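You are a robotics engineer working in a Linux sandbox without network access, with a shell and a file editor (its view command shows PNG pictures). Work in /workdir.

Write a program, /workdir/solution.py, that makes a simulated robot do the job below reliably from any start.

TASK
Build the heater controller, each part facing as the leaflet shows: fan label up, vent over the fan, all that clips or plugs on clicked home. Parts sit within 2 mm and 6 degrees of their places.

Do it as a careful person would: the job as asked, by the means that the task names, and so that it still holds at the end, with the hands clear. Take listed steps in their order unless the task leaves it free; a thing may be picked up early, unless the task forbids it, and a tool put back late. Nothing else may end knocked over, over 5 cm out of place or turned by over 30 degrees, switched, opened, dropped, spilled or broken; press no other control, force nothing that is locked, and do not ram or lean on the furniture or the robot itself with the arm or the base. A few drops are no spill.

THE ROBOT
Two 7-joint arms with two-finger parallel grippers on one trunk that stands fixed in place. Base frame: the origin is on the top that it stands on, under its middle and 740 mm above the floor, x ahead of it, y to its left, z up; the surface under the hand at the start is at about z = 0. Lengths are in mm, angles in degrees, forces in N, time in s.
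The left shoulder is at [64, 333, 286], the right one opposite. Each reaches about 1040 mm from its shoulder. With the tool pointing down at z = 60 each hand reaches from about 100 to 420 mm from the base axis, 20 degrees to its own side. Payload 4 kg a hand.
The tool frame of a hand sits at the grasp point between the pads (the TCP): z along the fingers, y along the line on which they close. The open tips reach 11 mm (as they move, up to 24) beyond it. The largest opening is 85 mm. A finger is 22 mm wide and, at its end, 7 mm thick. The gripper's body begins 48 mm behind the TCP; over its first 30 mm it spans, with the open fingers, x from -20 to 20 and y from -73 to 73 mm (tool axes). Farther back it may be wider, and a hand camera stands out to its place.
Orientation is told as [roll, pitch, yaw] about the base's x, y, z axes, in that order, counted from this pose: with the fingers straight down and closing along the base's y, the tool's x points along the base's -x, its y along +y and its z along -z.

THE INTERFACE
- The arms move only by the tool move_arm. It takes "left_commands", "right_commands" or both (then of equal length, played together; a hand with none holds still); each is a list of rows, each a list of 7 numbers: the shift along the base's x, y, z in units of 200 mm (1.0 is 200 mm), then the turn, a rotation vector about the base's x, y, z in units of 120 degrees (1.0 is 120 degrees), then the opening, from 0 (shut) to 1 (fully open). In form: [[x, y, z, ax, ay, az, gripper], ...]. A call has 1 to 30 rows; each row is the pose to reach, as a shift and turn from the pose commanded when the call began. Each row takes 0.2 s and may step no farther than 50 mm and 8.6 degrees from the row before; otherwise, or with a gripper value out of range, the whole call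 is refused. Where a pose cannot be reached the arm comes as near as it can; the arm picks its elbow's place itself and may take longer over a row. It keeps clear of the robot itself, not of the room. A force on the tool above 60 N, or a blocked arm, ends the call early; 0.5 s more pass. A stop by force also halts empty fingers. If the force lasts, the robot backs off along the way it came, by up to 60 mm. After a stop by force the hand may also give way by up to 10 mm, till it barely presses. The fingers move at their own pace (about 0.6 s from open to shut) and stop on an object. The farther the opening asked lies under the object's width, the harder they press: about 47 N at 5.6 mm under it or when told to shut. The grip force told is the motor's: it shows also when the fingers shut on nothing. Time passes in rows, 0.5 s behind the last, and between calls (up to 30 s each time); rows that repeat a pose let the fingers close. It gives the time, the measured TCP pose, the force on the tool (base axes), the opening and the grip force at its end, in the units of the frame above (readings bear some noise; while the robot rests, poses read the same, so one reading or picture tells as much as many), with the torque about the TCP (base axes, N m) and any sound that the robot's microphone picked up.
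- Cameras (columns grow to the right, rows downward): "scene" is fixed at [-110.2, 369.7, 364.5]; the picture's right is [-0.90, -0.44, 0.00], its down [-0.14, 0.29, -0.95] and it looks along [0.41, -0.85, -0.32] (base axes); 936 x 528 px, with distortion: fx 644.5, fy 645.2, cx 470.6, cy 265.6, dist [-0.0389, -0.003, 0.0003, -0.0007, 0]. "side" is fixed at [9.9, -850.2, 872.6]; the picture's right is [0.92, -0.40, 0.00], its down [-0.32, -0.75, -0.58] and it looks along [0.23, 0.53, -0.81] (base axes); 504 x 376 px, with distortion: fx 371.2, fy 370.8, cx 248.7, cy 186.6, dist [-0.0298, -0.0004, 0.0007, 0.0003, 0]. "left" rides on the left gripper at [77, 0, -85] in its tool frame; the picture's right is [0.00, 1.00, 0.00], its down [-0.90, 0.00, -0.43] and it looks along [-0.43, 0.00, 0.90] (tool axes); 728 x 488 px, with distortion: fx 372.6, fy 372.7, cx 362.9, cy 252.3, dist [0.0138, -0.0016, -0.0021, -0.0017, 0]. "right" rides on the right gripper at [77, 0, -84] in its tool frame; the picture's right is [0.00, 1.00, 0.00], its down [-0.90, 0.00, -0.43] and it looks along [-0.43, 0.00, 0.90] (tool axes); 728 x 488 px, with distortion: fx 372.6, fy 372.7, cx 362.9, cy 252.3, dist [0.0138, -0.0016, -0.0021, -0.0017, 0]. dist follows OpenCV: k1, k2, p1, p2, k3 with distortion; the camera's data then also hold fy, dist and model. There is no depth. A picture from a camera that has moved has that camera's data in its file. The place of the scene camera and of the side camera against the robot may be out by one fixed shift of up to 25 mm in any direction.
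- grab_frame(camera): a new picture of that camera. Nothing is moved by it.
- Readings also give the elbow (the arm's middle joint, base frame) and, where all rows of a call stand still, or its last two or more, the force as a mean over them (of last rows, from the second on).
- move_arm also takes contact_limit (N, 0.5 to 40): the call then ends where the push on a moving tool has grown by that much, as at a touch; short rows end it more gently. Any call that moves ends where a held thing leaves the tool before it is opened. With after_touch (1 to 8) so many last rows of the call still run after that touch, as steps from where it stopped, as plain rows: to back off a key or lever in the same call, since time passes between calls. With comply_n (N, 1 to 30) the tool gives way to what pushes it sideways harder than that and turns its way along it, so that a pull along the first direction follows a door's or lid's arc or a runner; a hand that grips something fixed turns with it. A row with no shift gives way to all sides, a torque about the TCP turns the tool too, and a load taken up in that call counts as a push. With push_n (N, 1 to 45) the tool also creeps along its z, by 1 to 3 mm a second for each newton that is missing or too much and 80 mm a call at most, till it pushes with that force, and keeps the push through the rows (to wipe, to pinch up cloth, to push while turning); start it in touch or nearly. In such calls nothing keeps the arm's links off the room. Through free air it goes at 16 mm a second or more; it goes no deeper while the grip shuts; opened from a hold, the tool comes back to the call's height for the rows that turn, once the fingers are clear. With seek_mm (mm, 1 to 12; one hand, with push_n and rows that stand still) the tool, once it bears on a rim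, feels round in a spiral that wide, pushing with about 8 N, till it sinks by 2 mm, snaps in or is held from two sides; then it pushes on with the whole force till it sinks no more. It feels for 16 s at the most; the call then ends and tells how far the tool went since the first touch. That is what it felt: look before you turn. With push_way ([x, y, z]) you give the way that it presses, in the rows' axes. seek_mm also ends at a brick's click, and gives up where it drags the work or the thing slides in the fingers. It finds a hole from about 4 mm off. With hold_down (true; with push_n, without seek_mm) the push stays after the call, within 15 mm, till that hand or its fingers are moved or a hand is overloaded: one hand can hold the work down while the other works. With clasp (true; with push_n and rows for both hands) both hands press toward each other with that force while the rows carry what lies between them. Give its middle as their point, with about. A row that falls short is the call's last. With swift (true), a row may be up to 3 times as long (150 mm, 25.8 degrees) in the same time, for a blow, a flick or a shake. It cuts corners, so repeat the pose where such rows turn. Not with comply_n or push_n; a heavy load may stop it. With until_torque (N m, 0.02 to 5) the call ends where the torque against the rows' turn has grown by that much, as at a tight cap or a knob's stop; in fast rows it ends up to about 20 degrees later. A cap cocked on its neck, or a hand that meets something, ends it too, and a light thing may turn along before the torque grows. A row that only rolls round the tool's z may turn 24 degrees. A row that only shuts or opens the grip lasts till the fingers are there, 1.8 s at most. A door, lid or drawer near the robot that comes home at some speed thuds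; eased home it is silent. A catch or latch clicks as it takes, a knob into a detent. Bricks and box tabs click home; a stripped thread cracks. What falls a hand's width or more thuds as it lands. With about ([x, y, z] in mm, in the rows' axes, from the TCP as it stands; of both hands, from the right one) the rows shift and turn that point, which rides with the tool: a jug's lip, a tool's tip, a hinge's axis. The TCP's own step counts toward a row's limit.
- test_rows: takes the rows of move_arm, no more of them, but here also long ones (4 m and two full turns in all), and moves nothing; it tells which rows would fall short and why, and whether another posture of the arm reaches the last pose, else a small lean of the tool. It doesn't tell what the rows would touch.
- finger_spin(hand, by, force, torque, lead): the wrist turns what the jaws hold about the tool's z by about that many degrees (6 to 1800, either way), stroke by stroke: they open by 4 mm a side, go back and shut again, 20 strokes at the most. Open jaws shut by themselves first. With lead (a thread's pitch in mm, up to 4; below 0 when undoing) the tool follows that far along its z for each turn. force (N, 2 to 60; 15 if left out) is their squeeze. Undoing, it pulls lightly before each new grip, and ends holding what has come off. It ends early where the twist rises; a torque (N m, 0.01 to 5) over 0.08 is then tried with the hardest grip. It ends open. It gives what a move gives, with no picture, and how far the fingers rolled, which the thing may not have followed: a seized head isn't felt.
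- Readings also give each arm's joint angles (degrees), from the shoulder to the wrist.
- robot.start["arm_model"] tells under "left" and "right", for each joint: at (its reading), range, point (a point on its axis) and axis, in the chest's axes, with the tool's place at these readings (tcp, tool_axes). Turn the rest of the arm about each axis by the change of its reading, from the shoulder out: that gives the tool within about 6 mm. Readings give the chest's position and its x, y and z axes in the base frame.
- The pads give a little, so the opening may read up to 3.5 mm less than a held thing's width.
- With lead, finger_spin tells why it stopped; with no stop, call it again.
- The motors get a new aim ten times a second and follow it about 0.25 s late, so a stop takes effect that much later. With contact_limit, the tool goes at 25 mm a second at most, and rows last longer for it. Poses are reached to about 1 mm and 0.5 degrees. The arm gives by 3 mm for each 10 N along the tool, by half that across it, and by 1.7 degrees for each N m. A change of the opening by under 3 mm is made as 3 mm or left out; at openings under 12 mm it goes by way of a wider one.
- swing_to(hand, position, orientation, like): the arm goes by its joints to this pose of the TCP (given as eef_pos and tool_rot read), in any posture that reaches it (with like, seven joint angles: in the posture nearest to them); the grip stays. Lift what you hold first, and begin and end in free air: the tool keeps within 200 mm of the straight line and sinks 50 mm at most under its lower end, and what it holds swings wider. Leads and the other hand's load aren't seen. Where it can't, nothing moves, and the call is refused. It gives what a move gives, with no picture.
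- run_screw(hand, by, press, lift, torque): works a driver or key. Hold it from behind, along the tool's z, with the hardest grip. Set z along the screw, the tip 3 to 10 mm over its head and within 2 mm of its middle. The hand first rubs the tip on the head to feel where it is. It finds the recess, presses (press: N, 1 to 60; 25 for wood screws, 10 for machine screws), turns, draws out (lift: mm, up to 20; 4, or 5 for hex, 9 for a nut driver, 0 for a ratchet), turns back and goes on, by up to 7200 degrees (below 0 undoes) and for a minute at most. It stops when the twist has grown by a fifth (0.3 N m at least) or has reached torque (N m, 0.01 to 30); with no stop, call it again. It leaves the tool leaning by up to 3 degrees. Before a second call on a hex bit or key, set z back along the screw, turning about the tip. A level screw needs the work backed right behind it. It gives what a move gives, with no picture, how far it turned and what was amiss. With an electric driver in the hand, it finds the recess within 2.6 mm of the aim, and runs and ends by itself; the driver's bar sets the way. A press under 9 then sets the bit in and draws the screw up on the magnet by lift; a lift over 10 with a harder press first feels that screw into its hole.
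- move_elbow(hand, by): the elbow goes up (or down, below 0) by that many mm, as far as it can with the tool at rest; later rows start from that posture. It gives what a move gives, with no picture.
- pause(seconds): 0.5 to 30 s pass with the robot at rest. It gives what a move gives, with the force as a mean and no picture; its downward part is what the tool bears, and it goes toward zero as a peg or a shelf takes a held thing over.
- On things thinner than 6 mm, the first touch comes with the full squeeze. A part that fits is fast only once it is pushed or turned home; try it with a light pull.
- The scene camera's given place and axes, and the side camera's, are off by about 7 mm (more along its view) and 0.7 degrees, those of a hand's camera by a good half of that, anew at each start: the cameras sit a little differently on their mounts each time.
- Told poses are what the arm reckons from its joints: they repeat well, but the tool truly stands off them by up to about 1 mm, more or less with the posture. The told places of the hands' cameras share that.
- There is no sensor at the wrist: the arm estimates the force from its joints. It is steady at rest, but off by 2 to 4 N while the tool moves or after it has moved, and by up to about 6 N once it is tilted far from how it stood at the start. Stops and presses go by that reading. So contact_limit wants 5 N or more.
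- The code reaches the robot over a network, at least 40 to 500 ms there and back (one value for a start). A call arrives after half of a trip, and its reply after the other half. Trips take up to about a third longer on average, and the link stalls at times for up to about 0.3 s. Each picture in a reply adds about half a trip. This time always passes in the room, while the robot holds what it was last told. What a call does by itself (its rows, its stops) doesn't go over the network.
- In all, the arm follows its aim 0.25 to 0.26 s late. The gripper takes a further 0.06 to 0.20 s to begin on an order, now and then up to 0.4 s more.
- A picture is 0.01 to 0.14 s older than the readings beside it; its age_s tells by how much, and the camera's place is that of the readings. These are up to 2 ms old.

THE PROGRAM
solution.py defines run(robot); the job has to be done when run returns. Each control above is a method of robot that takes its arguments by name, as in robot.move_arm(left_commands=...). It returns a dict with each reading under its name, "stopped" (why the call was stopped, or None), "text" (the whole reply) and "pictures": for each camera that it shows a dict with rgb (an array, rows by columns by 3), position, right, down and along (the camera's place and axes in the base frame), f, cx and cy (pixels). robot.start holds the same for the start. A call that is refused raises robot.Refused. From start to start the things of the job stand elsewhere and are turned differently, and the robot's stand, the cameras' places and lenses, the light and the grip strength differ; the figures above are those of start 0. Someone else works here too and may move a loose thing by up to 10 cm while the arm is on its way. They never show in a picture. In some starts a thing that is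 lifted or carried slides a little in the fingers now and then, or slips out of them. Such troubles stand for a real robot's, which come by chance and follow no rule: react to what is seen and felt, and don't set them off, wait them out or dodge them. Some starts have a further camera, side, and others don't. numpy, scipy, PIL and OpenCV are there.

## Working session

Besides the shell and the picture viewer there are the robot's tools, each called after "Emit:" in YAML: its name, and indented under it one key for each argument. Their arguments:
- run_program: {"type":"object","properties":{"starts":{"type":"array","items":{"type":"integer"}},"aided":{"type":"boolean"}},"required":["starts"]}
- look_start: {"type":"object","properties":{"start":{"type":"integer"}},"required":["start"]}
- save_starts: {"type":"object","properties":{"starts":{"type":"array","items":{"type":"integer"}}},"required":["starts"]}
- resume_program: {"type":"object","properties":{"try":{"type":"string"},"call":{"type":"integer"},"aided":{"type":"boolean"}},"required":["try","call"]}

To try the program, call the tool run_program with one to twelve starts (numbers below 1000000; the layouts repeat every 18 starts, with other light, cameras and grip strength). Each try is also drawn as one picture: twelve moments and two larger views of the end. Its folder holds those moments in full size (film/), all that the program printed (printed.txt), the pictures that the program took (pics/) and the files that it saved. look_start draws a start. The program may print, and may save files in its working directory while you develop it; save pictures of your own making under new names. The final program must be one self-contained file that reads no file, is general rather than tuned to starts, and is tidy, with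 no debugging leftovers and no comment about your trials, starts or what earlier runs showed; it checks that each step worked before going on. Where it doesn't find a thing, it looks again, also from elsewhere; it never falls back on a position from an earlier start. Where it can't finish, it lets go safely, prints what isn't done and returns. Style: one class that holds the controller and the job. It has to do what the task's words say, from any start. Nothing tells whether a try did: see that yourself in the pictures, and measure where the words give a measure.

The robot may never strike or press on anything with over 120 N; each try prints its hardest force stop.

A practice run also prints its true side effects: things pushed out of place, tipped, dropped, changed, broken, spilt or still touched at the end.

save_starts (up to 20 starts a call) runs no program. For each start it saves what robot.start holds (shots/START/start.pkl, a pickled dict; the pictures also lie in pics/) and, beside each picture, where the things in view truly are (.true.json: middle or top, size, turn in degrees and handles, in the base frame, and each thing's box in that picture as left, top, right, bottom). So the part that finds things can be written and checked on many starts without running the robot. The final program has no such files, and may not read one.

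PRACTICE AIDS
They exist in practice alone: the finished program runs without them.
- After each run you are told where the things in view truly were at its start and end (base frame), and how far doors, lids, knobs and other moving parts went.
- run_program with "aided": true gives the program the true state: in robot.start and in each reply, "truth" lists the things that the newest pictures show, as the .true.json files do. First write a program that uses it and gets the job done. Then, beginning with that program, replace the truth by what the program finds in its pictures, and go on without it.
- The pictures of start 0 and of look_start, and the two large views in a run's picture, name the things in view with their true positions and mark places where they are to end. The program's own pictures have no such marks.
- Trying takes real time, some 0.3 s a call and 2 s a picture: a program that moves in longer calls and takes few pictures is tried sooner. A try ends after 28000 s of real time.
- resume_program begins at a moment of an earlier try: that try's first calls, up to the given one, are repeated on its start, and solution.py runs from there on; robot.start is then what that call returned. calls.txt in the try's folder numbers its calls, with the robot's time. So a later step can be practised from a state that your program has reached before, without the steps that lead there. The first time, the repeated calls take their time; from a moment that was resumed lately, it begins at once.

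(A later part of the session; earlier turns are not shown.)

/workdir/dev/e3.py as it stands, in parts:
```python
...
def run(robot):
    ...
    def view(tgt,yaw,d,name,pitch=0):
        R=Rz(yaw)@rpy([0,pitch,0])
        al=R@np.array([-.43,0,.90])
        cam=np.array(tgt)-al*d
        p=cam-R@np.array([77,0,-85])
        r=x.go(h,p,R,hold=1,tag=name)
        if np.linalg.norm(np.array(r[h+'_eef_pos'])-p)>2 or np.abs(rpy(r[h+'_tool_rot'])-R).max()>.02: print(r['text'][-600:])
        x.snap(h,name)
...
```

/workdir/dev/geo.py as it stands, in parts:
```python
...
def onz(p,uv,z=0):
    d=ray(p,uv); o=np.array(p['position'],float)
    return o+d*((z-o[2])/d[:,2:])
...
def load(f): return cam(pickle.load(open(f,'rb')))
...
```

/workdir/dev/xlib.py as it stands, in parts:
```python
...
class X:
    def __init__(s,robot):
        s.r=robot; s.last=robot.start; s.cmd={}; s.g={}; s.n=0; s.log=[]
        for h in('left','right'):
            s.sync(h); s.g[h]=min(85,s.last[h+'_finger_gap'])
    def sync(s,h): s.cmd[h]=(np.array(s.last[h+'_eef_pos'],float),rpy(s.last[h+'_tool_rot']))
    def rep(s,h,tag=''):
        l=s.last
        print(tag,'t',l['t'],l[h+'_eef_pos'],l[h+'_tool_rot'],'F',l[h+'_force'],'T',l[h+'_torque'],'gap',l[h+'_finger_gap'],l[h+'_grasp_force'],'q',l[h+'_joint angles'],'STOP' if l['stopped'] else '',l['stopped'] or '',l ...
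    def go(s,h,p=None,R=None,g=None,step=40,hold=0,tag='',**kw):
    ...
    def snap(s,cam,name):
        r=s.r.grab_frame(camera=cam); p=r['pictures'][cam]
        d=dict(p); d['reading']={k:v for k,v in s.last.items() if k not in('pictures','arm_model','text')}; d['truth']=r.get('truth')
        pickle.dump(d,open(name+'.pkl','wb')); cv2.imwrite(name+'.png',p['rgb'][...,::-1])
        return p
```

View /tmp/a.png

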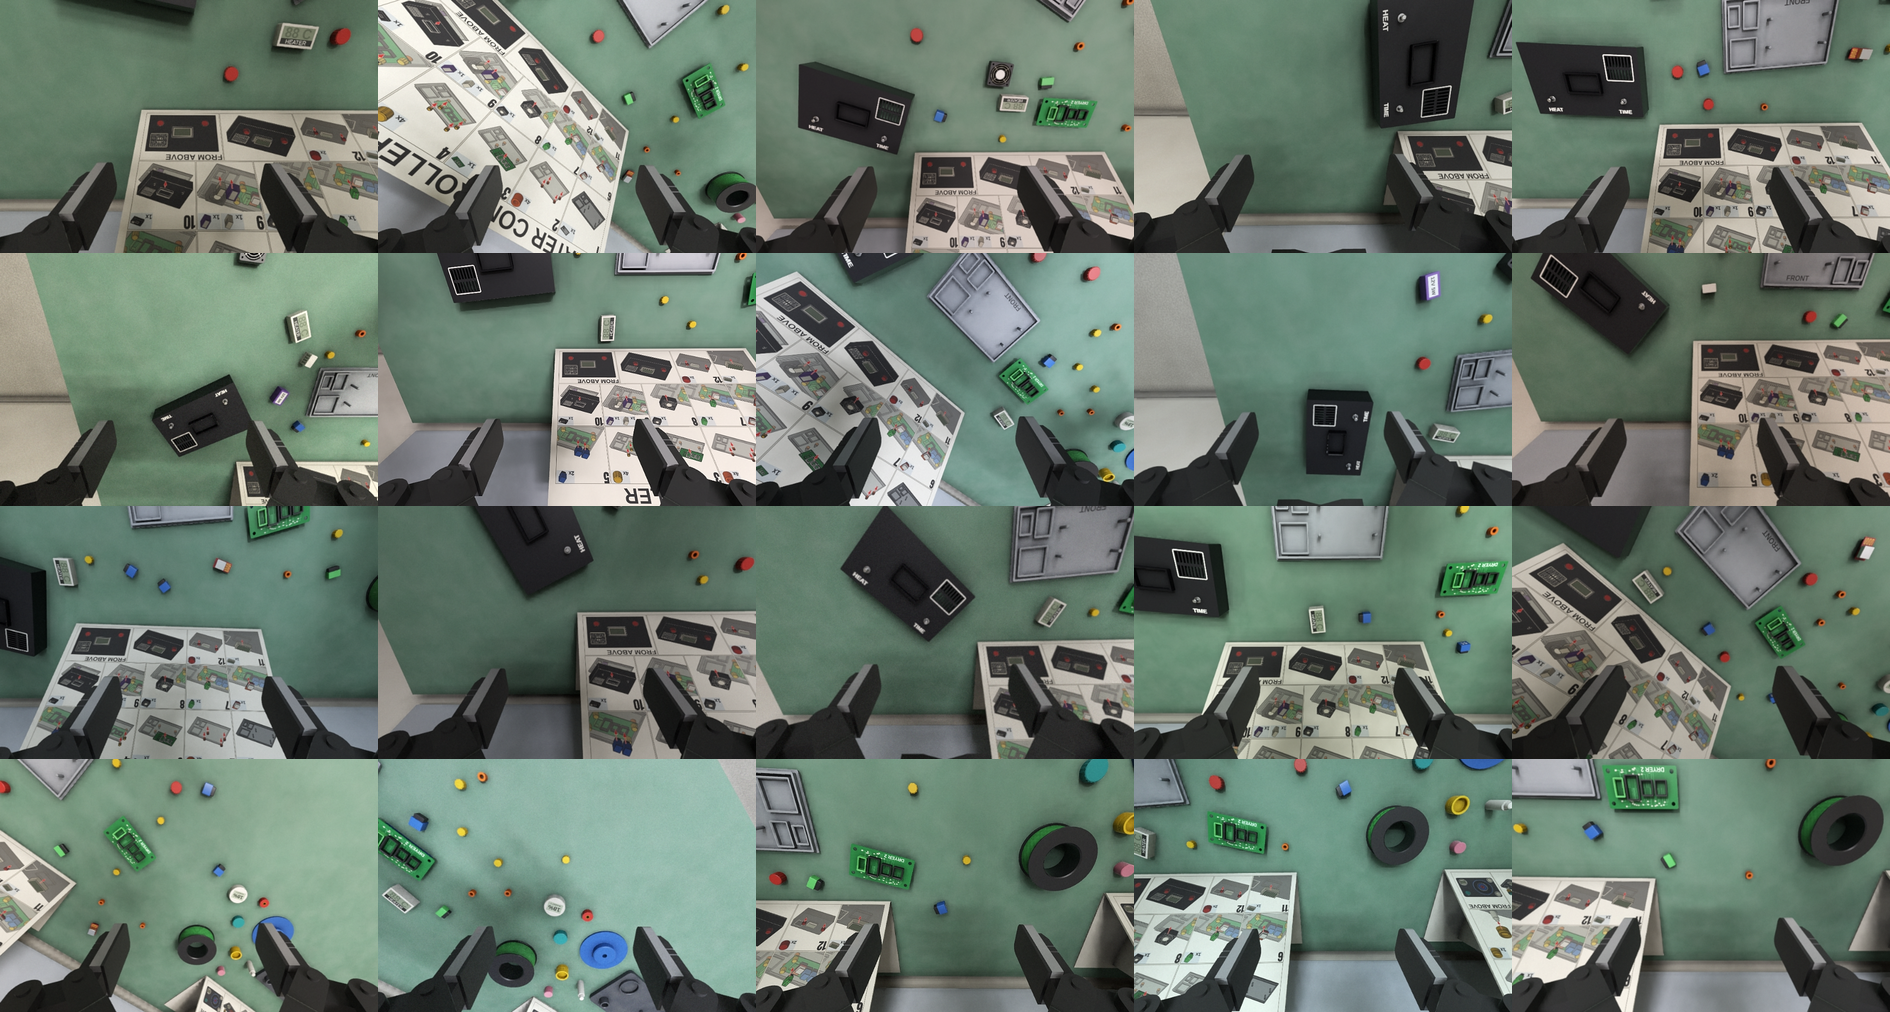

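```bash
cd /workdir; cat > dev/p_vision.py <<'E'
# ---------------------------------------------------------------- geometry

def pose(R=None, t=(0, 0, 0)):
    T = np.eye(4)
    if R is not None:
        T[:3, :3] = R
    T[:3, 3] = t
    return T


def turn(axis, degrees):
    vector = np.eye(3)['xyz'.index(axis)] if isinstance(axis, str) else np.asarray(axis, float)
    return pose(cv2.Rodrigues(vector * np.radians(degrees))[0])


def shift(x=0.0, y=0.0, z=0.0):
    return pose(t=(x, y, z))


def inverse(T):
    return pose(T[:3, :3].T, -T[:3, :3].T @ T[:3, 3])


def apply(T, points):
    return np.asarray(points, float) @ T[:3, :3].T + T[:3, 3]


def rotation_vector(R):
    return Rotation.from_matrix(R[:3, :3]).as_rotvec(degrees=True)


def twist(x):
    """A small motion: a shift in mm and a rotation vector in degrees."""
    return pose(cv2.Rodrigues(np.radians(np.asarray(x[3:], float)))[0], x[:3])


def apart(A, B):
    """Distance and angle between two poses."""
    return (np.linalg.norm(A[:3, 3] - B[:3, 3]),
            np.linalg.norm(rotation_vector(A[:3, :3].T @ B[:3, :3])))


def heading(v):
    return np.degrees(np.arctan2(v[1], v[0]))


def wrap(degrees):
    return (degrees + 180.0) % 360.0 - 180.0


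# ---------------------------------------------------------------- pictures

def make_view(picture, camera, white=None):
    """A pinhole picture, balanced so that the bench has its nominal colour."""
    K = np.array([[picture['f'], 0, picture['cx']], [0, picture['fy'], picture['cy']], [0, 0, 1]])
    rgb = np.asarray(picture['rgb'])
    maps = cv2.initUndistortRectifyMap(K, np.asarray(picture['dist'], float), None, K,
                                       rgb.shape[1::-1], cv2.CV_32FC1)
    rgb = cv2.remap(rgb, *maps, cv2.INTER_CUBIC, borderMode=cv2.BORDER_REPLICATE).astype(np.float32)
    r, g, b = rgb[::4, ::4].reshape(-1, 3).T
    bench = (g > 1.1 * r) & (g < 1.6 * r) & (g > 1.04 * b) & (g < 1.45 * b) & (g > 60)
    if white is None or bench.mean() > 0.08:
        seen = np.median([r[bench], g[bench], b[bench]], axis=1) if bench.any() else COLOURS[0]
        white = (COLOURS[0] / seen).astype(np.float32)
    rgb = cv2.GaussianBlur(rgb * white, (0, 0), 0.6)
    return SimpleNamespace(K=K, T=camera, rgb=rgb, white=white, feature=rgb @ FEATURES,
                           size=np.array(rgb.shape[1::-1]), blind=[])


def project(view, points):
    c = apply(inverse(view.T), points)
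    return c[..., :2] / np.maximum(c[..., 2:], 1e-3) * view.K[[0, 1], [0, 1]] + view.K[:2, 2]


def rays(view, pixels):
    n = (np.asarray(pixels, float) - view.K[:2, 2]) / view.K[[0, 1], [0, 1]]
    return np.concatenate([n, np.ones(n.shape[:-1] + (1,))], -1) @ view.T[:3, :3].T


def on_level(view, pixels, z):
    d = rays(view, pixels)
    return view.T[:3, 3] + d * (z - view.T[2, 3]) / np.minimum(d[..., 2:], -1e-3)


def in_picture(view, pixels, border=2):
    return ((pixels >= border) & (pixels <= view.size - 1 - border)).all(-1)


def sample(image, pixels):
    """Bilinear values of a picture at any array of pixel positions."""
    flat = np.asarray(pixels, np.float32).reshape(-1, 2)
    rows = np.resize(flat, (len(flat) // 1024 + 1, 1024, 2))
    values = cv2.remap(image, rows, None, cv2.INTER_LINEAR, borderMode=cv2.BORDER_REPLICATE)
    return values.reshape((-1,) + image.shape[2:])[:len(flat)].reshape(pixels.shape[:-1] + image.shape[2:])


def cast(solids, T, origin, directions):
    """Where rays first meet a model: depth, material, and the height of the surface normal."""
    o = apply(inverse(T), origin)
    d = (directions @ T[:3, :3]).astype(np.float32)
    d[np.abs(d) < 1e-7] = 1e-7
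    centre, half = (solids[:, :3] - o).astype(np.float32), solids[:, 3:6].astype(np.float32)
    middle = [centre[:, k, None] / d[:, k] for k in range(3)]
    spread = [half[:, k, None] / np.abs(d[:, k]) for k in range(3)]
    round_ = solids[:, 6] > 0
    if round_.any():
        c, a = centre[round_], (d[:, :2] ** 2).sum(1)
        miss = (c[:, :1] * d[:, 1] - c[:, 1:2] * d[:, 0]) ** 2 / a
        depth = (half[round_, :1] ** 2 - miss) / a
        middle[0][round_] = middle[1][round_] = c[:, :2] @ d[:, :2].T / a
        spread[0][round_] = spread[1][round_] = np.sign(depth) * np.sqrt(np.abs(depth))
    enter = np.array([m - s for m, s in zip(middle, spread)])
    near = enter.max(0)
    far = np.minimum(np.minimum(middle[0] + spread[0], middle[1] + spread[1]), middle[2] + spread[2])
    near[(near > far) | (near <= 0)] = np.inf
    first, ray = near.argmin(0), np.arange(len(d))
    depth = near[first, ray]
    axis = enter[:, first, ray].argmax(0)
    normal = -np.eye(3)[axis] * np.sign(d)
    curved = round_[first] & (axis < 2) & np.isfinite(depth)
    normal[curved, :2] = ((d[curved, :2] * depth[curved, None] - centre[first[curved], :2])
                          / half[first[curved], :1])
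    return depth, solids[first, 7].astype(int), normal @ T[2, :3]


def render(view, scene, pixels):
    """For each pixel: depth, material (0 is the bench), whether it faces up, and the thing's index."""
    d = rays(view, pixels)
    depth = np.full(len(d), np.inf)
    material, up, owner = np.zeros(len(d), int), np.ones(len(d), bool), np.full(len(d), -1)
    for index, (solids, T) in enumerate(list(scene) + view.blind):
        outline = apply(T, corners(solids))
        near = np.arange(len(d))
        if apply(inverse(view.T), outline)[:, 2].min() > 1:
            outline = project(view, outline)
            near = np.flatnonzero(((pixels >= outline.min(0)) & (pixels <= outline.max(0))).all(1))
        if len(near):
            t, m, nz = cast(solids, T, view.T[:3, 3], d[near])
            won = t < depth[near]
            k = near[won]
            depth[k], material[k], up[k], owner[k] = t[won], m[won], nz[won] > 0.6, index
    return depth, material, up, owner


def bounds(solids):
    return (solids[:, :3] - solids[:, 3:6]).min(0), (solids[:, :3] + solids[:, 3:6]).max(0)


def corners(solids):
    low, high = bounds(solids)
    return np.where(CUBE > 0, high, low)


def edge_points(solids, eye, spacing):
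    """Points on a model's edges and outlines as seen from eye: solid, unit position, tangent."""
    index, unit, tangent = [], [], []

    def line(k, at, axis):
        n = int(min(2 * solids[k, 3 + axis] / spacing, 24))
        points = np.tile(np.asarray(at, float), (n, 1))
        points[:, axis] = (2 * np.arange(n) + 1.0) / max(n, 1) - 1
        index.append(np.full(n, k))
        unit.append(points * np.where(np.arange(3) == axis, 0.92, 1))
        tangent.append(np.tile(np.eye(3)[axis], (n, 1)))

    for k, s in enumerate(solids):
        levels = (1, -1) if s[5] > 0.2 else (1,)
        if s[6]:
            a = np.linspace(0, 2 * np.pi, max(10, int(2 * np.pi * s[3] / spacing)), endpoint=False)
            for z in levels:
                index.append(np.full(len(a), k))
                unit.append(np.c_[np.cos(a), np.sin(a), np.full(len(a), z)])
                tangent.append(np.c_[-np.sin(a), np.cos(a), 0 * a])
            v = eye[:2] - s[:2]
            if np.linalg.norm(v) > s[3]:
                for side in (1, -1):
                    a = np.arctan2(v[1], v[0]) + side * np.arccos(s[3] / np.linalg.norm(v))
                    line(k, (np.cos(a), np.sin(a), 0), 2)
        else:
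            for side in (1, -1):
                for z in levels:
                    line(k, (0, side, z), 0)
                    line(k, (side, 0, z), 1)
                line(k, (side, 1, 0), 2)
                line(k, (side, -1, 0), 2)
    return np.concatenate(index), np.concatenate(unit), np.concatenate(tangent)


def predict_edges(view, solids, T, others=()):
    """The visible edge points of a model, each with the colour step expected across it."""
    eye = apply(inverse(T), view.T[:3, 3])
    spacing = max(1.0, 3.0 * np.linalg.norm(eye) / view.K[0, 0])
    index, unit, tangent = edge_points(solids, eye, spacing)
    points = solids[index, :3] + unit * solids[index, 3:6]
    at = project(view, apply(T, points))
    along = project(view, apply(T, points + 0.1 * tangent)) - at
    along /= np.linalg.norm(along, axis=1, keepdims=True) + 1e-9
    normal = along[:, ::-1] * [1, -1]
    scene = [(solids, T)] + list(others)
    distance = apply(inverse(view.T) @ T, points)[:, 2]
    keep = np.flatnonzero(in_picture(view, at, 4) & (distance > 10))
    keep = keep[render(view, scene, at[keep])[0] > distance[keep] - 0.4]
    probes = at[keep] + np.array([-1.1, -0.1, 0.1, 1.1])[:, None, None] * normal[keep]
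    _, material, up, _ = (a.reshape(4, -1) for a in render(view, scene, probes.reshape(-1, 2)))
    shade = 2 * material + up
    step = SHADES[shade[2]] - SHADES[shade[1]]
    contrast = np.linalg.norm(step, axis=1)
    good = ((shade[0] == shade[1]) & (shade[2] == shade[3]) & (contrast > 6)
            & (material != UNKNOWN).all(0))
    keep = keep[good]
    return SimpleNamespace(view=view, points=points[keep], normal=normal[keep], contrast=contrast[good],
                           step=step[good] / contrast[good, None], index=index[keep], unit=unit[keep])


def match_edges(edges, T, reach):
    """Look along each edge point's normal for its colour step; store where it is and how sure."""
    view, normal = edges.view, edges.normal
    at = project(view, apply(T, edges.points))
    offsets = np.arange(-reach - 1.0, reach + 1.01, 0.5)
    line = at[:, None] + offsets[:, None] * normal[:, None]
    sideways = (normal[:, ::-1] * [1, -1])[:, None]
    profile = sum(sample(view.feature, line + k * sideways) for k in (-1, 0, 1)) / 3
    profile = np.einsum('nsc,nc->ns', profile, edges.step)
    slope, offsets = profile[:, 3:] - profile[:, :-3], offsets[:-3] + 0.75
    inner = slope[:, 1:-1]
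    peak = (inner >= slope[:, :-2]) & (inner >= slope[:, 2:])
    best = (peak * inner * np.exp(-(offsets[1:-1] / reach) ** 2)).argmax(1) + 1
    row = np.arange(len(best))
    a, b, c = slope[row, best - 1], slope[row, best], slope[row, best + 1]
    fraction = np.clip(0.5 * (a - c) / np.minimum(a - 2 * b + c, -1e-6), -0.5, 0.5)
    edges.found = (at * normal).sum(1) + offsets[best] + 0.5 * fraction
    edges.weight = peak[row, best - 1] * np.clip((b - 2.0) / np.minimum(0.3 * edges.contrast + 2, 14), 0, 1)


def edge_error(edges, T):
    return (project(edges.view, apply(T, edges.points)) * edges.normal).sum(1) - edges.found


def refine(views, solids, T, others=(), reaches=(8, 4, 2.5), free=ON_BENCH):
    """Fit a model's pose to its edges. Gives the pose and the share of its edges that were found."""
    free = np.asarray(free)
    for reach in reaches:
        sets = [e for e in (predict_edges(v, solids, T, others) for v in views) if len(e.points)]
        if sum(len(e.points) for e in sets) < 8:
            return T, 0.0
        for edges in sets:
            match_edges(edges, T, reach)
        weight = np.concatenate([e.weight for e in sets])

        def moved(x, T=T):
            return shift(*T[:3, 3]) @ twist(x @ free) @ pose(T[:3, :3])

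        def errors(x, sets=sets):
            return np.concatenate([edge_error(e, moved(x)) for e in sets])

        x, error = robust_solve(errors, len(free), weight, np.geomspace(0.6 * reach, 0.25 * reach, 4))
        T = moved(x)
    return T, float(np.mean(weight * np.exp(-0.5 * (error / 0.9) ** 2)))


def robust_solve(errors, count, weight, scales, stiffness=0.02):
    """Reweighted least squares on a linearised problem; gives the solution and its errors."""
    start = errors(np.zeros(count))
    J = np.array([errors(0.1 * e) - start for e in np.eye(count)]).T / 0.1
    x = np.zeros(count)
    for scale in np.repeat(scales, 2):
        w = weight / (1 + ((start + J @ x) / scale) ** 2) ** 2
        x = -np.linalg.solve(J.T @ (J * w[:, None]) + np.eye(count) * stiffness, J.T @ (w * start))
    return x, start + J @ x
E
cat > dev/p_head.py <<'E'
from types import SimpleNamespace

import cv2
import numpy as np
from scipy.spatial.transform import Rotation

# Materials: the colour of a face that looks up and of one that does not, with the bench balanced.
MATERIALS = {
    'bench': ((120, 150, 125), (120, 150, 125)),
    'unknown': ((0, 0, 0), (0, 0, 0)),
    'grey': ((165, 162, 168), (65, 64, 66)),
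    'black': ((60, 56, 60), (30, 30, 30)),
    'hole': ((20, 18, 16), (20, 18, 16)),
    'white': ((230, 225, 215), (120, 118, 105)),
    'metal': ((185, 182, 180), (110, 105, 100)),
    'orange': ((230, 115, 50), (130, 55, 15)),
    'yellow': ((225, 185, 50), (130, 105, 20)),
    'red': ((200, 65, 65), (110, 28, 25)),
    'blue': ((55, 100, 190), (25, 55, 105)),
    'purple': ((135, 90, 185), (55, 35, 85)),
    'lime': ((100, 215, 110), (40, 115, 45)),
    'laminate': ((55, 155, 80), (25, 85, 40)),
    'lcd': ((135, 145, 115), (135, 145, 115)),
    'copper': ((220, 130, 70), (220, 130, 70)),
}
MATERIAL = {name: k for k, name in enumerate(MATERIALS)}
UNKNOWN = MATERIAL['unknown']
COLOURS = np.array([top for top, _ in MATERIALS.values()], float)
FEATURES = np.array([[0.2, 0.7, 0.3], [0.2, -0.7, 0.3], [0.2, 0.0, -0.6]], np.float32)
SHADES = np.array([c for top, side in MATERIALS.values() for c in (side, top)], float) @ FEATURES
CUBE = np.array([[x, y, z] for x in (-1, 1) for y in (-1, 1) for z in (-1, 1)])
ON_BENCH = np.eye(6)[[0, 1, 5]]


def box(material, width, depth, z0, z1, x=0.0, y=0.0):
    return [[x, y, (z0 + z1) / 2, width / 2, depth / 2, (z1 - z0) / 2, 0, MATERIAL[material]]]


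def rod(material, diameter, z0, z1, x=0.0, y=0.0):
    return [[x, y, (z0 + z1) / 2, diameter / 2, diameter / 2, (z1 - z0) / 2, 1, MATERIAL[material]]]


def fence(material, width, depth, wall, z0, z1, x=0.0, y=0.0):
    return [solid for s in (1, -1) for solid in
            box(material, width, wall, z0, z1, x, y + s * (depth - wall) / 2)
            + box(material, wall, depth, z0, z1, x + s * (width - wall) / 2, y)]

E
cat > dev/shapefit.py <<'E'
import sys,glob,pickle
exec(open('dev/p_head.py').read()+open('dev/p_vision.py').read())
X0=np.array([-1.82,-2.89,3.75,-0.14,0.04,0.29])
def toolT(rd,h): return pose(Rotation.from_euler('xyz',rd[h+'_tool_rot'],degrees=True).as_matrix()@np.diag([-1.,1,-1]),rd[h+'_eef_pos'])
def lview(f,x=X0,h='right'):
    p=pickle.load(open(f,'rb'))
    T=pose(np.array([p['right'],p['down'],p['along']]).T,p['position'])
    v=make_view(p,T@twist(x)); v.told=T; v.name=f
    g=p['reading'][h+'_finger_gap']
    v.tool=toolT(p['reading'],h)
    v.blind=[(np.array(sum([box('unknown',27,30,-60,15,0,s*(g/2+12)) for s in (1,-1)],[])),v.tool)]
    return v
def draw(v,solids,T,others=(),s=3,pad=15,size=None):
    e=predict_edges(v,solids,T,others); at=project(v,apply(T,e.points))
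    c=project(v,apply(T,corners(solids))); lo=np.maximum(c.min(0)-pad,0).astype(int); hi=np.minimum(c.max(0)+pad,v.size).astype(int)
    if size: s=size/max(hi-lo)
    im=cv2.resize(np.clip(v.rgb[lo[1]:hi[1],lo[0]:hi[0]],0,255).astype(np.uint8),None,fx=s,fy=s,interpolation=cv2.INTER_CUBIC)
    if len(at):
        match_edges(e,T,2.5); er=edge_error(e,T)
        for p,w,r in zip(at,e.weight,er):
            q=(p-lo+.5)*s-.5; cv2.circle(im,(int(q[0]*16),int(q[1]*16)),18,(0,255,255) if w>.5 and abs(r)<.7 else (255,0,255),-1,cv2.LINE_AA,4)
    return im
def tile(ims,cols,out='/tmp/a.png'):
    h=max(i.shape[0] for i in ims);w=max(i.shape[1] for i in ims)
    W=np.zeros((h*((len(ims)+cols-1)//cols),w*cols,3),np.uint8)
    for k,i in enumerate(ims): W[k//cols*h:k//cols*h+i.shape[0],k%cols*w:k%cols*w+i.shape[1]]=i
    cv2.imwrite(out,W[...,::-1])
def shapefit(views,fn,par,T,reaches=(6,4,3,2,2),others=(),fixed=(),pre=True,pervw=False):
    par=dict(par); names=[k for k in par if k not in fixed]
    mk=lambda p: np.array(fn(SimpleNamespace(**p)),float)
    if pre: T,_=refine(views,mk(par),T,others,reaches=(14,10,6))
    for reach in reaches:
        S=mk(par); sets=[e for e in (predict_edges(v,S,T,others) for v in views) if len(e.points)>3]
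        for e in sets: match_edges(e,T,reach)
        w=np.concatenate([e.weight for e in sets])
        mv=lambda x: shift(*T[:3,3])@twist(x[:3]@ON_BENCH)@pose(T[:3,:3])
        def errors(x):
            p=dict(par)
            for k,n in enumerate(names): p[n]+=x[3+k]
            S=mk(p); o=[]
            for e in sets:
                e.points=S[e.index,:3]+e.unit*S[e.index,3:6]; o.append(edge_error(e,mv(x)))
            return np.concatenate(o)
        x,er=robust_solve(errors,3+len(names),w,np.geomspace(.6*reach,.25*reach,4),1.0)
        T=mv(x)
        for k,n in enumerate(names): par[n]+=x[3+k]
    print({k:round(float(v),1) for k,v in par.items()},T[:3,3].round(2),round(heading(T[:3,0]),2),'q',round(np.mean(w*np.exp(-.5*(er/.9)**2)),2),len(w))
    return mk(par),T
def at(x,y,yaw,z=0): return shift(x,y,z)@turn('z',yaw)
E
cat > dev/fit1.py <<'E'
exec(open('dev/shapefit.py').read())
import time
def base(p):
    return (box('grey',p.W,p.D,0,p.fl)+fence('grey',p.rw,p.rd,p.rt,p.fl,p.rz)+fence('grey',p.fw,p.fw,p.t,p.fl,p.pz,p.fx,p.fy)
      +fence('grey',p.pw,p.pd,p.t,p.fl,p.pz,p.px,p.py)+fence('grey',p.sw,p.sd,p.t,p.fl,p.pz,p.sx,p.sy)
      +sum([rod('grey',p.pin,p.fl,p.pinz,x,y) for x in (p.x0,p.x1) for y in (p.y0,p.y1)],[]))
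V=[lview(f) for f in sorted(glob.glob('runs/003_start0/base*.pkl'))]
t=time.time()
S,T=shapefit(V,base,dict(W=187,D=119,fl=3,rw=181,rd=113,rt=2.5,rz=11,fw=46,t=2.2,pz=10,fx=61,fy=26,pw=26,pd=40,px=49,py=-30,sw=19,sd=30,sx=77,sy=-30,pin=4.4,pinz=24.5,x0=-72,x1=19.5,y0=-21.5,y1=21.5),at(325,-390,-90))
print(time.time()-t)
for v in V:
    T1,q=refine([v],S,T,reaches=(3,2)); print((T1[:2,3]-T[:2,3]).round(2),round(heading(T1[:3,0]),2),round(q,2))
ims=[draw(V[3],S,T,size=900)]
def board(p):
    return (box('laminate',p.W,p.D,13,p.top)+fence('black',p.rw,p.rd,p.t,p.top,p.z,p.x0,p.y)+fence('black',p.rw,p.rd,p.t,p.top,p.z,p.x1,p.y)+fence('black',p.aw,p.ad,p.t,p.top,p.z,p.x2,p.y)+fence('lime',p.bw,p.bd,p.t,p.top,p.z,p.x3,p.y)
      +sum([rod('hole',p.hd,p.top,p.top+.05,x*p.hx,y*p.hy) for x in (1,-1) for y in (1,-1)],[]))
V=[lview(f) for f in sorted(glob.glob('runs/003_start0/board*.pkl'))]
S,T=shapefit(V,board,dict(W=104,D=56,top=15,rw=17.5,rd=21,t=2.2,z=22,x0=-27,x1=-7,x2=14,x3=33,y=0.5,aw=19.5,ad=33,bw=14,bd=25,hd=5.6,hx=45.5,hy=21.3),at(357,-176,-94))
ims.append(draw(V[1],S,T,size=700))
tile(ims,2)
E
python3 dev/fit1.py
```

```text
{'W': 186.8, 'D': 119.4, 'fl': 5.1, 'rw': 180.3, 'rd': 112.1, 'rt': 3.2, 'rz': 12.0, 'fw': 47.0, 't': 3.3, 'pz': 11.3, 'fx': 59.0, 'fy': 26.0, 'pw': 26.9, 'pd': 40.9, 'px': 46.9, 'py': -30.1, 'sw': 20.0, 'sd': 30.7, 'sx': 75.1, 'sy': -30.0, 'pin': 4.8, 'pinz': 23.8, 'x0': -73.1, 'x1': 17.0, 'y0': -21.1, 'y1': 20.9} [ 325.34 -392.05    0.  ] -90.02 q 0.74 7870
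0.8486764430999756
[ 0.05 -0.03] -90.04 0.74
[-0.15  0.2 ] -90.0 0.74
[-0.08 -0.07] -90.02 0.81
[0.06 0.06] -90.04 0.8
[0.08 0.05] -90.03 0.77
[ 0.17 -0.31] -90.02 0.77
[-0.08  0.11] -90.04 0.78
[ 0.06 -0.05] -90.03 0.71
[ 0.02 -0.11] -90.01 0.75
[-0.16  0.  ] -90.02 0.71
{'W': 104.1, 'D': 56.3, 'top': 14.8, 'rw': 17.2, 'rd': 21.1, 't': 2.4, 'z': 21.6, 'x0': -29.0, 'x1': -9.0, 'x2': 12.1, 'x3': 30.6, 'y': -0.0, 'aw': 19.3, 'ad': 33.1, 'bw': 14.2, 'bd': 25.2, 'hd': 5.7, 'hx': 45.0, 'hy': 21.0} [ 357.81 -177.38    0.  ] -94.21 q 0.67 5398
```

View /tmp/a.png

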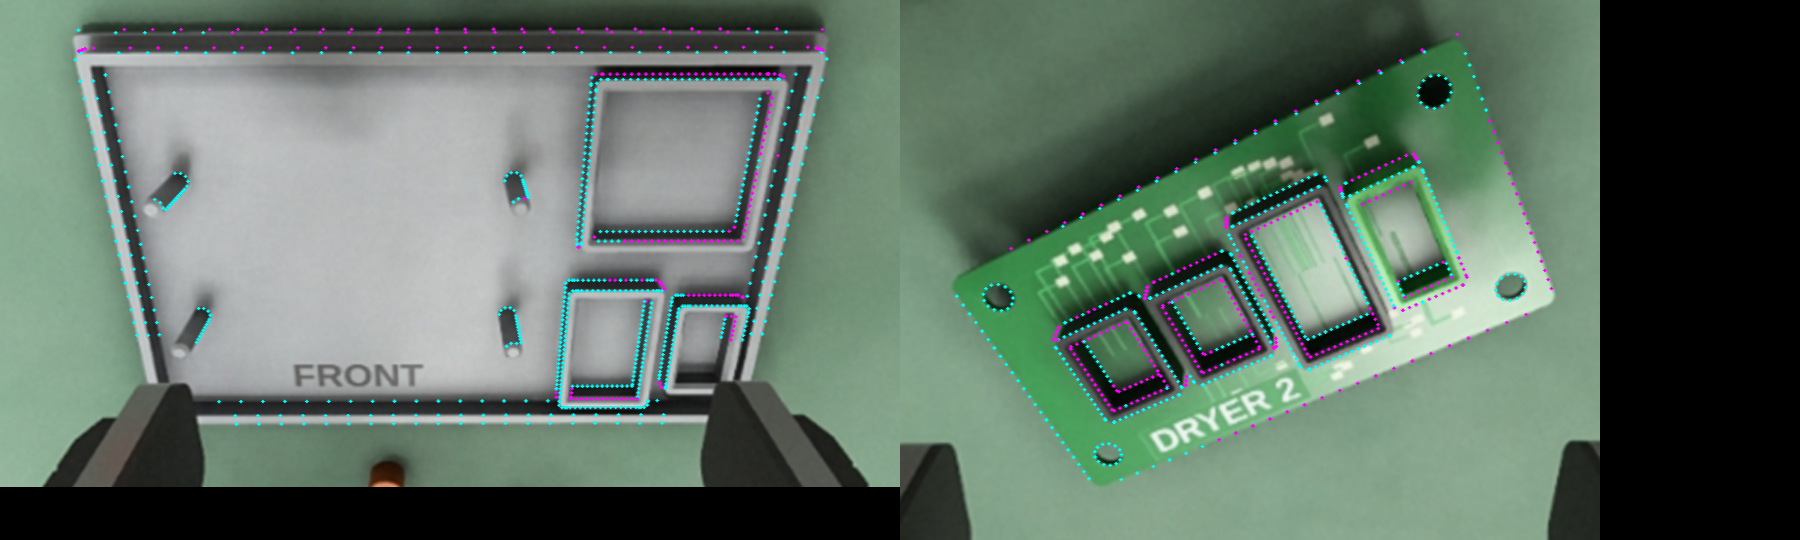

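```bash
cd /workdir; cat > dev/fit2.py <<'E'
exec(open('dev/shapefit.py').read())
D='runs/004_start0/'
def L(*pats): return [lview(f) for p in pats for f in sorted(glob.glob(p if '/' in p else D+p))]
ims=[]
def hood(p):
    return (box('black',p.W,p.D,0,p.H)+fence('black',p.fw,p.fd,p.t,p.H,p.fz,p.fx,p.fy)+fence('white',p.vw,p.vw,p.vt,p.H,p.H+.1,p.vx,p.vy)
      +sum([rod('metal',p.cd,p.H,p.cz,x,p.sy)+rod('metal',p.sd,p.cz,p.sz,x,p.sy) for x in (p.x0,p.x1)],[]))
V=L('hood*.pkl')
S,T=shapefit(V,hood,dict(W=186,D=118,H=43,fw=52,fd=31,t=2.5,fz=51,fx=0,fy=0,vw=44,vt=1.5,vx=59,vy=26,cd=10,cz=45,sd=6,sz=53,x0=-62,x1=62,sy=-28),at(426.5,-711,176.2),reaches=(10,8,6,4,3,2,2))
ims.append(draw(V[6],S,T,size=600));ims.append(draw(V[1],S,T,size=600))
def disp(p):
    return box('white',p.W,p.D,0,p.H)+box('lcd',p.lw,p.ld,p.H,p.H+.1,0,p.ly)+box('black',p.lw,p.bd,p.H,p.H+.12,0,p.by)
V=L('disp*.pkl')
S,T=shapefit(V,disp,dict(W=46,D=25,H=16,lw=40,ld=19,ly=0,bd=7,by=-6),at(459,-470,180),reaches=(8,6,4,3,2,2))
ims.append(draw(V[1],S,T,size=300))
def fan(p): return box('black',p.W,p.W,0,p.H)+rod('white',p.d,p.H,p.H+.1)
V=L('fan*.pkl'); S,T=shapefit(V,fan,dict(W=40,H=20,d=15),at(287,-605,165)); ims.append(draw(V[1],S,T,size=300))
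def power(p): return box('purple',p.W,p.D,0,p.H)+box('white',p.w,p.d,p.H,p.H+.1)
V=L('disp*.pkl','hood[23].pkl'); S,T=shapefit(V,power,dict(W=20,D=34,H=21,w=14,d=28),at(398,-588,98)); ims.append(draw(V[5],S,T,size=300))
def relay(p): return box('blue',16+p.a,p.D,p.f,p.H)+box('black',p.w,p.d,0,p.f)
V=L('relay*.pkl')
for sg in (1,-1):
    S,T=shapefit(V,relay,dict(a=0,D=19,f=6,H=22,w=12,d=16),at(410,-397,-135,8)@turn('y',90*sg)@shift(z=-11),fixed=('H',))
    ims.append(draw(V[0],S,T,size=300))
def radio(p): return box('black',p.w,p.d,0,p.f)+box('red',p.W,p.D,p.f,p.b)+box('metal',p.cw,p.cd,p.b,p.H,0,p.cy)+box('copper',14,9,p.b,p.b+.1,0,11)
V=L('radio*.pkl'); S,T=shapefit(V,radio,dict(w=14,d=28,f=7,W=18,D=34,b=9,cw=15,cd=17,H=17,cy=-5),at(425.5,-94,17)); ims.append(draw(V[0],S,T,size=300))
def cyl(m): return lambda p: rod(m,p.d,0,p.H)
V=L('relay*.pkl'); S,T=shapefit(V,cyl('yellow'),dict(d=13,H=12),at(448,-341,0)); ims.append(draw(V[0],S,T,size=300))
V=L('relay*.pkl','runs/003_start0/board*.pkl'); S,T=shapefit(V,cyl('red'),dict(d=21,H=14),at(446,-282,0)); ims.append(draw(V[1],S,T,size=300))
V=L('radio*.pkl'); S,T=shapefit(V,lambda p: rod('orange',p.d,0,p.H)+rod('hole',p.h,p.H,p.H+.1),dict(d=12,H=10,h=6),at(442,-154,0)); ims.append(draw(V[1],S,T,size=300))
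V=L('runs/003_start0/base[2378].pkl'); S,T=shapefit(V,lambda p: box('white',p.W,p.D,0,p.H)+box('black',.1,p.gd,p.g0,p.g1,p.W/2),dict(W=13,D=24,H=24,gd=17,g0=8,g1=20),at(200,-420,145-180),fixed=('gd','g0','g1')); ims.append(draw(V[3],S,T,size=300))
a=ims[:2];tile(a,2,'/tmp/b.png');tile(ims[2:],5)
cv2.imwrite('/tmp/a.png',np.vstack([cv2.copyMakeBorder(i,0,0,0,1520-i.shape[1],0) for i in (cv2.imread('/tmp/b.png'),cv2.imread('/tmp/a.png'))]))
E
python3 dev/fit2.py
```

```text
{'W': 187.0, 'D': 118.8, 'H': 42.2, 'fw': 56.4, 'fd': 34.5, 't': 3.0, 'fz': 50.3, 'fx': 0.1, 'fy': -0.0, 'vw': 42.3, 'vt': 1.7, 'vx': 58.9, 'vy': 25.9, 'cd': 9.8, 'cz': 44.0, 'sd': 5.6, 'sz': 51.9, 'x0': -61.9, 'x1': 62.2, 'sy': -30.1} [ 426.03 -710.89    0.  ] 176.16 q 0.64 4025
{'W': 43.2, 'D': 23.9, 'H': 19.0, 'lw': 37.1, 'ld': 17.9, 'ly': 0.0, 'bd': 7.8, 'by': -5.0} [ 458.62 -469.78    0.  ] 176.74 q 0.46 1096
{'W': 39.9, 'H': 20.3, 'd': 15.6} [ 287.18 -605.85    0.  ] 165.32 q 0.6 744
{'W': 19.5, 'D': 33.7, 'H': 21.0, 'w': 13.0, 'd': 28.1} [ 398.48 -588.44    0.  ] 98.01 q 0.73 661
{'a': -2.0, 'D': 18.4, 'f': 8.1, 'H': 22.0, 'w': 15.0, 'd': 18.0} [ 418.15 -389.92    8.  ] -135.42 q 0.26 595
{'a': -1.1, 'D': 18.2, 'f': 6.8, 'H': 22.0, 'w': 11.4, 'd': 15.3} [ 402.52 -405.43    8.  ] -135.45 q 0.64 557
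{'w': 13.7, 'd': 27.2, 'f': 7.5, 'W': 18.2, 'D': 34.1, 'b': 9.1, 'cw': 15.8, 'cd': 17.8, 'H': 16.6, 'cy': -4.9} [425.54 -95.05   0.  ] 16.76 q 0.7 783
{'d': 13.2, 'H': 10.7} [ 448.   -341.88    0.  ] 0.8 q 0.74 226
{'d': 20.2, 'H': 13.5} [ 440.38 -289.91    0.  ] 2.37 q 0.71 374
{'d': 11.8, 'H': 9.7, 'h': 5.3} [ 442.16 -154.43    0.  ] 2.61 q 0.79 251
{'W': 12.5, 'D': 23.4, 'H': 23.6, 'gd': 17.0, 'g0': 8.0, 'g1': 20.0} [ 200.24 -421.09    0.  ] -34.72 q 0.59 334
```

View /tmp/a.png

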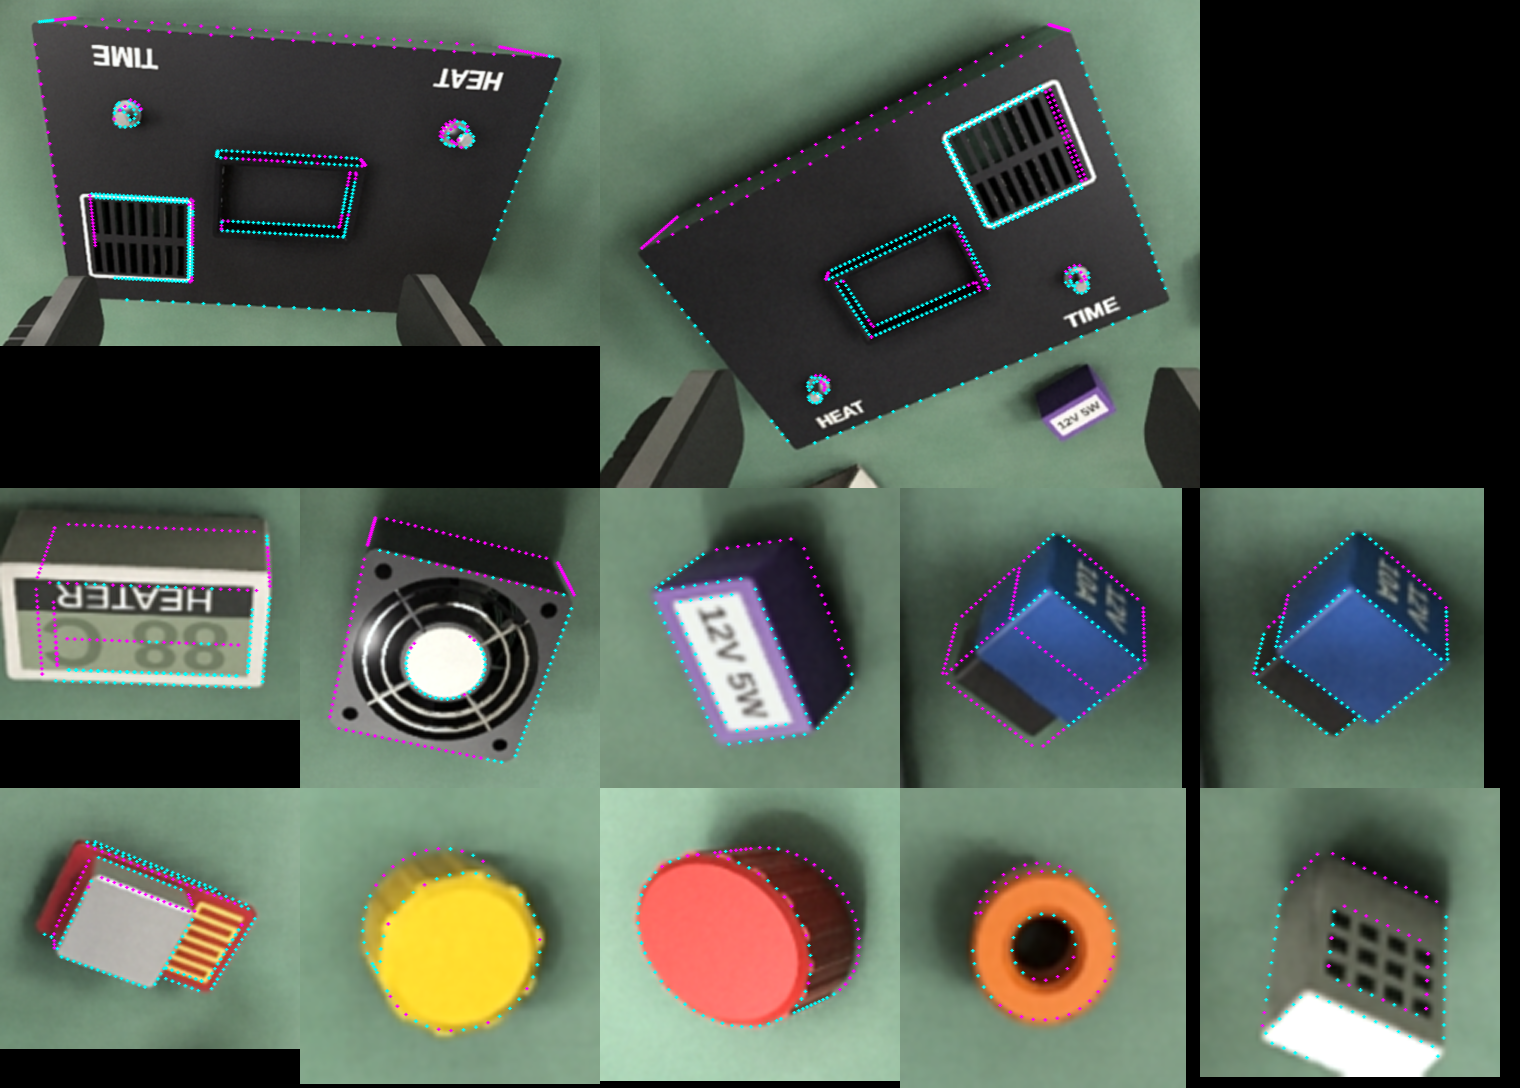

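```bash
cd /workdir; python3 - <<'E'
s=open('dev/fit2.py').read()
s=s[:s.index('def fan')]
s=s.replace("W=186,D=118,H=43,fw=52,fd=31,t=2.5,fz=51,fx=0,fy=0,vw=44,vt=1.5,vx=59,vy=26,cd=10,cz=45,sd=6,sz=53,x0=-62,x1=62,sy=-28),at(426.5,-711,176.2),reaches=(10,8,6,4,3,2,2)","W=187,D=119,H=42,fw=56.4,fd=34.5,t=3,fz=50,fx=0,fy=0,vw=46,vd=42.3,vt=1.7,vx=60.5,vy=26,cd=10,cz=44,sd=5.6,sz=52,x0=-62,x1=62,sy=-30),at(426,-711,176.2),reaches=(4,3,2,2),pre=False").replace("p.vw,p.vw","p.vw,p.vd")
s=s.replace("dict(W=46,D=25,H=16,lw=40,ld=19,ly=0,bd=7,by=-6),at(459,-470,180)","dict(W=50,D=28,H=20,lw=44,ld=22,ly=0,bd=8,by=-7),at(461,-471,177)")
s+='''
V=[lview(D+f'plug{k}.pkl',np.zeros(6)) for k in (0,)]
print(on_level(V[0],np.array([[205,235.],[215,215],[190,255]]),12))
c=on_level(V[0],np.array([202,238.]),8)
for yaw in range(0,360,30):
  S=np.array(box('lime',12,22,7,20)+box('black',9,20,0,7));T,q=refine(V,S,at(c[0],c[1],yaw,6)@turn('y',-90)@shift(z=-10),reaches=(12,8,4,2))
  if q>.45: break
S,T=shapefit(V,lambda p: box('lime',12,p.D,p.f,20)+box('black',9,p.d,0,p.f),dict(D=22,f=7,d=20),T,pre=False)
tile([cv2.resize(ims[0],None,fx=.7,fy=.7),ims[2],draw(V[0],S,T,size=300)],3)
'''
exec(s)
E
cat > dev/e4.py <<'E'
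def run(robot):
    x=X(robot)
    x.go('left',[400,100,350])
    h='right'
    def sw(p,r,like=None):
        t=x.last['t']
        try:
            kw={'like':like} if like else {}
            x.last=robot.swing_to(hand=h,position=p,orientation=r,**kw); x.sync(h); x.rep(h,'swing %.1fs'%(x.last['t']-t)); print('   ',[l for l in x.last['text'].split('\n') if not l.startswith(('left_','right_','chest','t:'))])
        except robot.Refused as e: print('refused',e)
    sw([330,-500,150],[0,0,180],[-30,20,0,130,0,30,0])
    sw([330,-500,150],[0,0,180],[-80,40,-60,130,30,30,40])
    sw([330,-500,150],[0,0,0],[-30,20,0,130,0,30,-150])
    sw([330,-500,150],[0,0,-60],[-30,20,0,130,0,30,150])
    sw([300,-100,150],[0,0,180],[45,20,0,130,0,30,-45])
    sw([60,-680,150],[0,0,90],[-90,20,0,130,0,30,0])
    x.go(h,[160,-600,60],[0,0,110])
    for g in (85,56,35,20,12,0):
        x.go(h,[160,-600,32],g=g,hold=3)
        r=x.go(h,[160,-600,0],step=2,contact_limit=6,tag=f'touch{g}')
        if g==85: print(r['text'])
        x.last=robot.pause(seconds=.6); x.rep(h,'  pause')
        x.go(h,[160,-600,34])
    r=x.go(h,[160,-600,26]); r=x.go(h,push_n=20,hold=5,tag='push20'); print(r['text'][-300:]); r=x.go(h,hold=2,tag='after');x.sync(h); x.go(h,[160,-600,60],tag='up')
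    sw([250,-120,220],[0,20,190],[45,20,0,130,0,30,-45]); x.go(h,g=85,hold=2)
    for k,(p,r) in enumerate((([200,-100,150],[0,-25,155]),([120,-150,130],[0,-25,125]),([200,30,130],[0,-25,190]),([130,-60,200],[0,0,160]))):
        x.go(h,p,r); x.snap(h,f'pole{k}')
E
cat dev/xlib.py dev/e4.py > solution.py
```

```text
{'W': 187.1, 'D': 118.8, 'H': 42.2, 'fw': 56.4, 'fd': 34.5, 't': 3.0, 'fz': 50.2, 'fx': 0.1, 'fy': -0.0, 'vw': 46.3, 'vd': 42.3, 'vt': 1.7, 'vx': 60.9, 'vy': 25.9, 'cd': 9.8, 'cz': 44.0, 'sd': 5.7, 'sz': 51.9, 'x0': -61.9, 'x1': 62.2, 'sy': -30.1} [ 426.03 -710.9     0.  ] 176.16 q 0.71 4069
{'W': 49.8, 'D': 28.0, 'H': 18.9, 'lw': 44.1, 'ld': 22.0, 'ly': 0.1, 'bd': 7.8, 'by': -7.0} [ 461.94 -471.99    0.  ] 176.76 q 0.63 1102
[[ 143.6831162  -252.1035015    12.        ]
 [ 144.15625526 -242.54543156   12.        ]
 [ 141.49618797 -263.13225045   12.        ]]
{'D': 21.7, 'f': 6.7, 'd': 19.6} [ 139.47 -267.81    6.  ] -105.14 q 0.73 102
```

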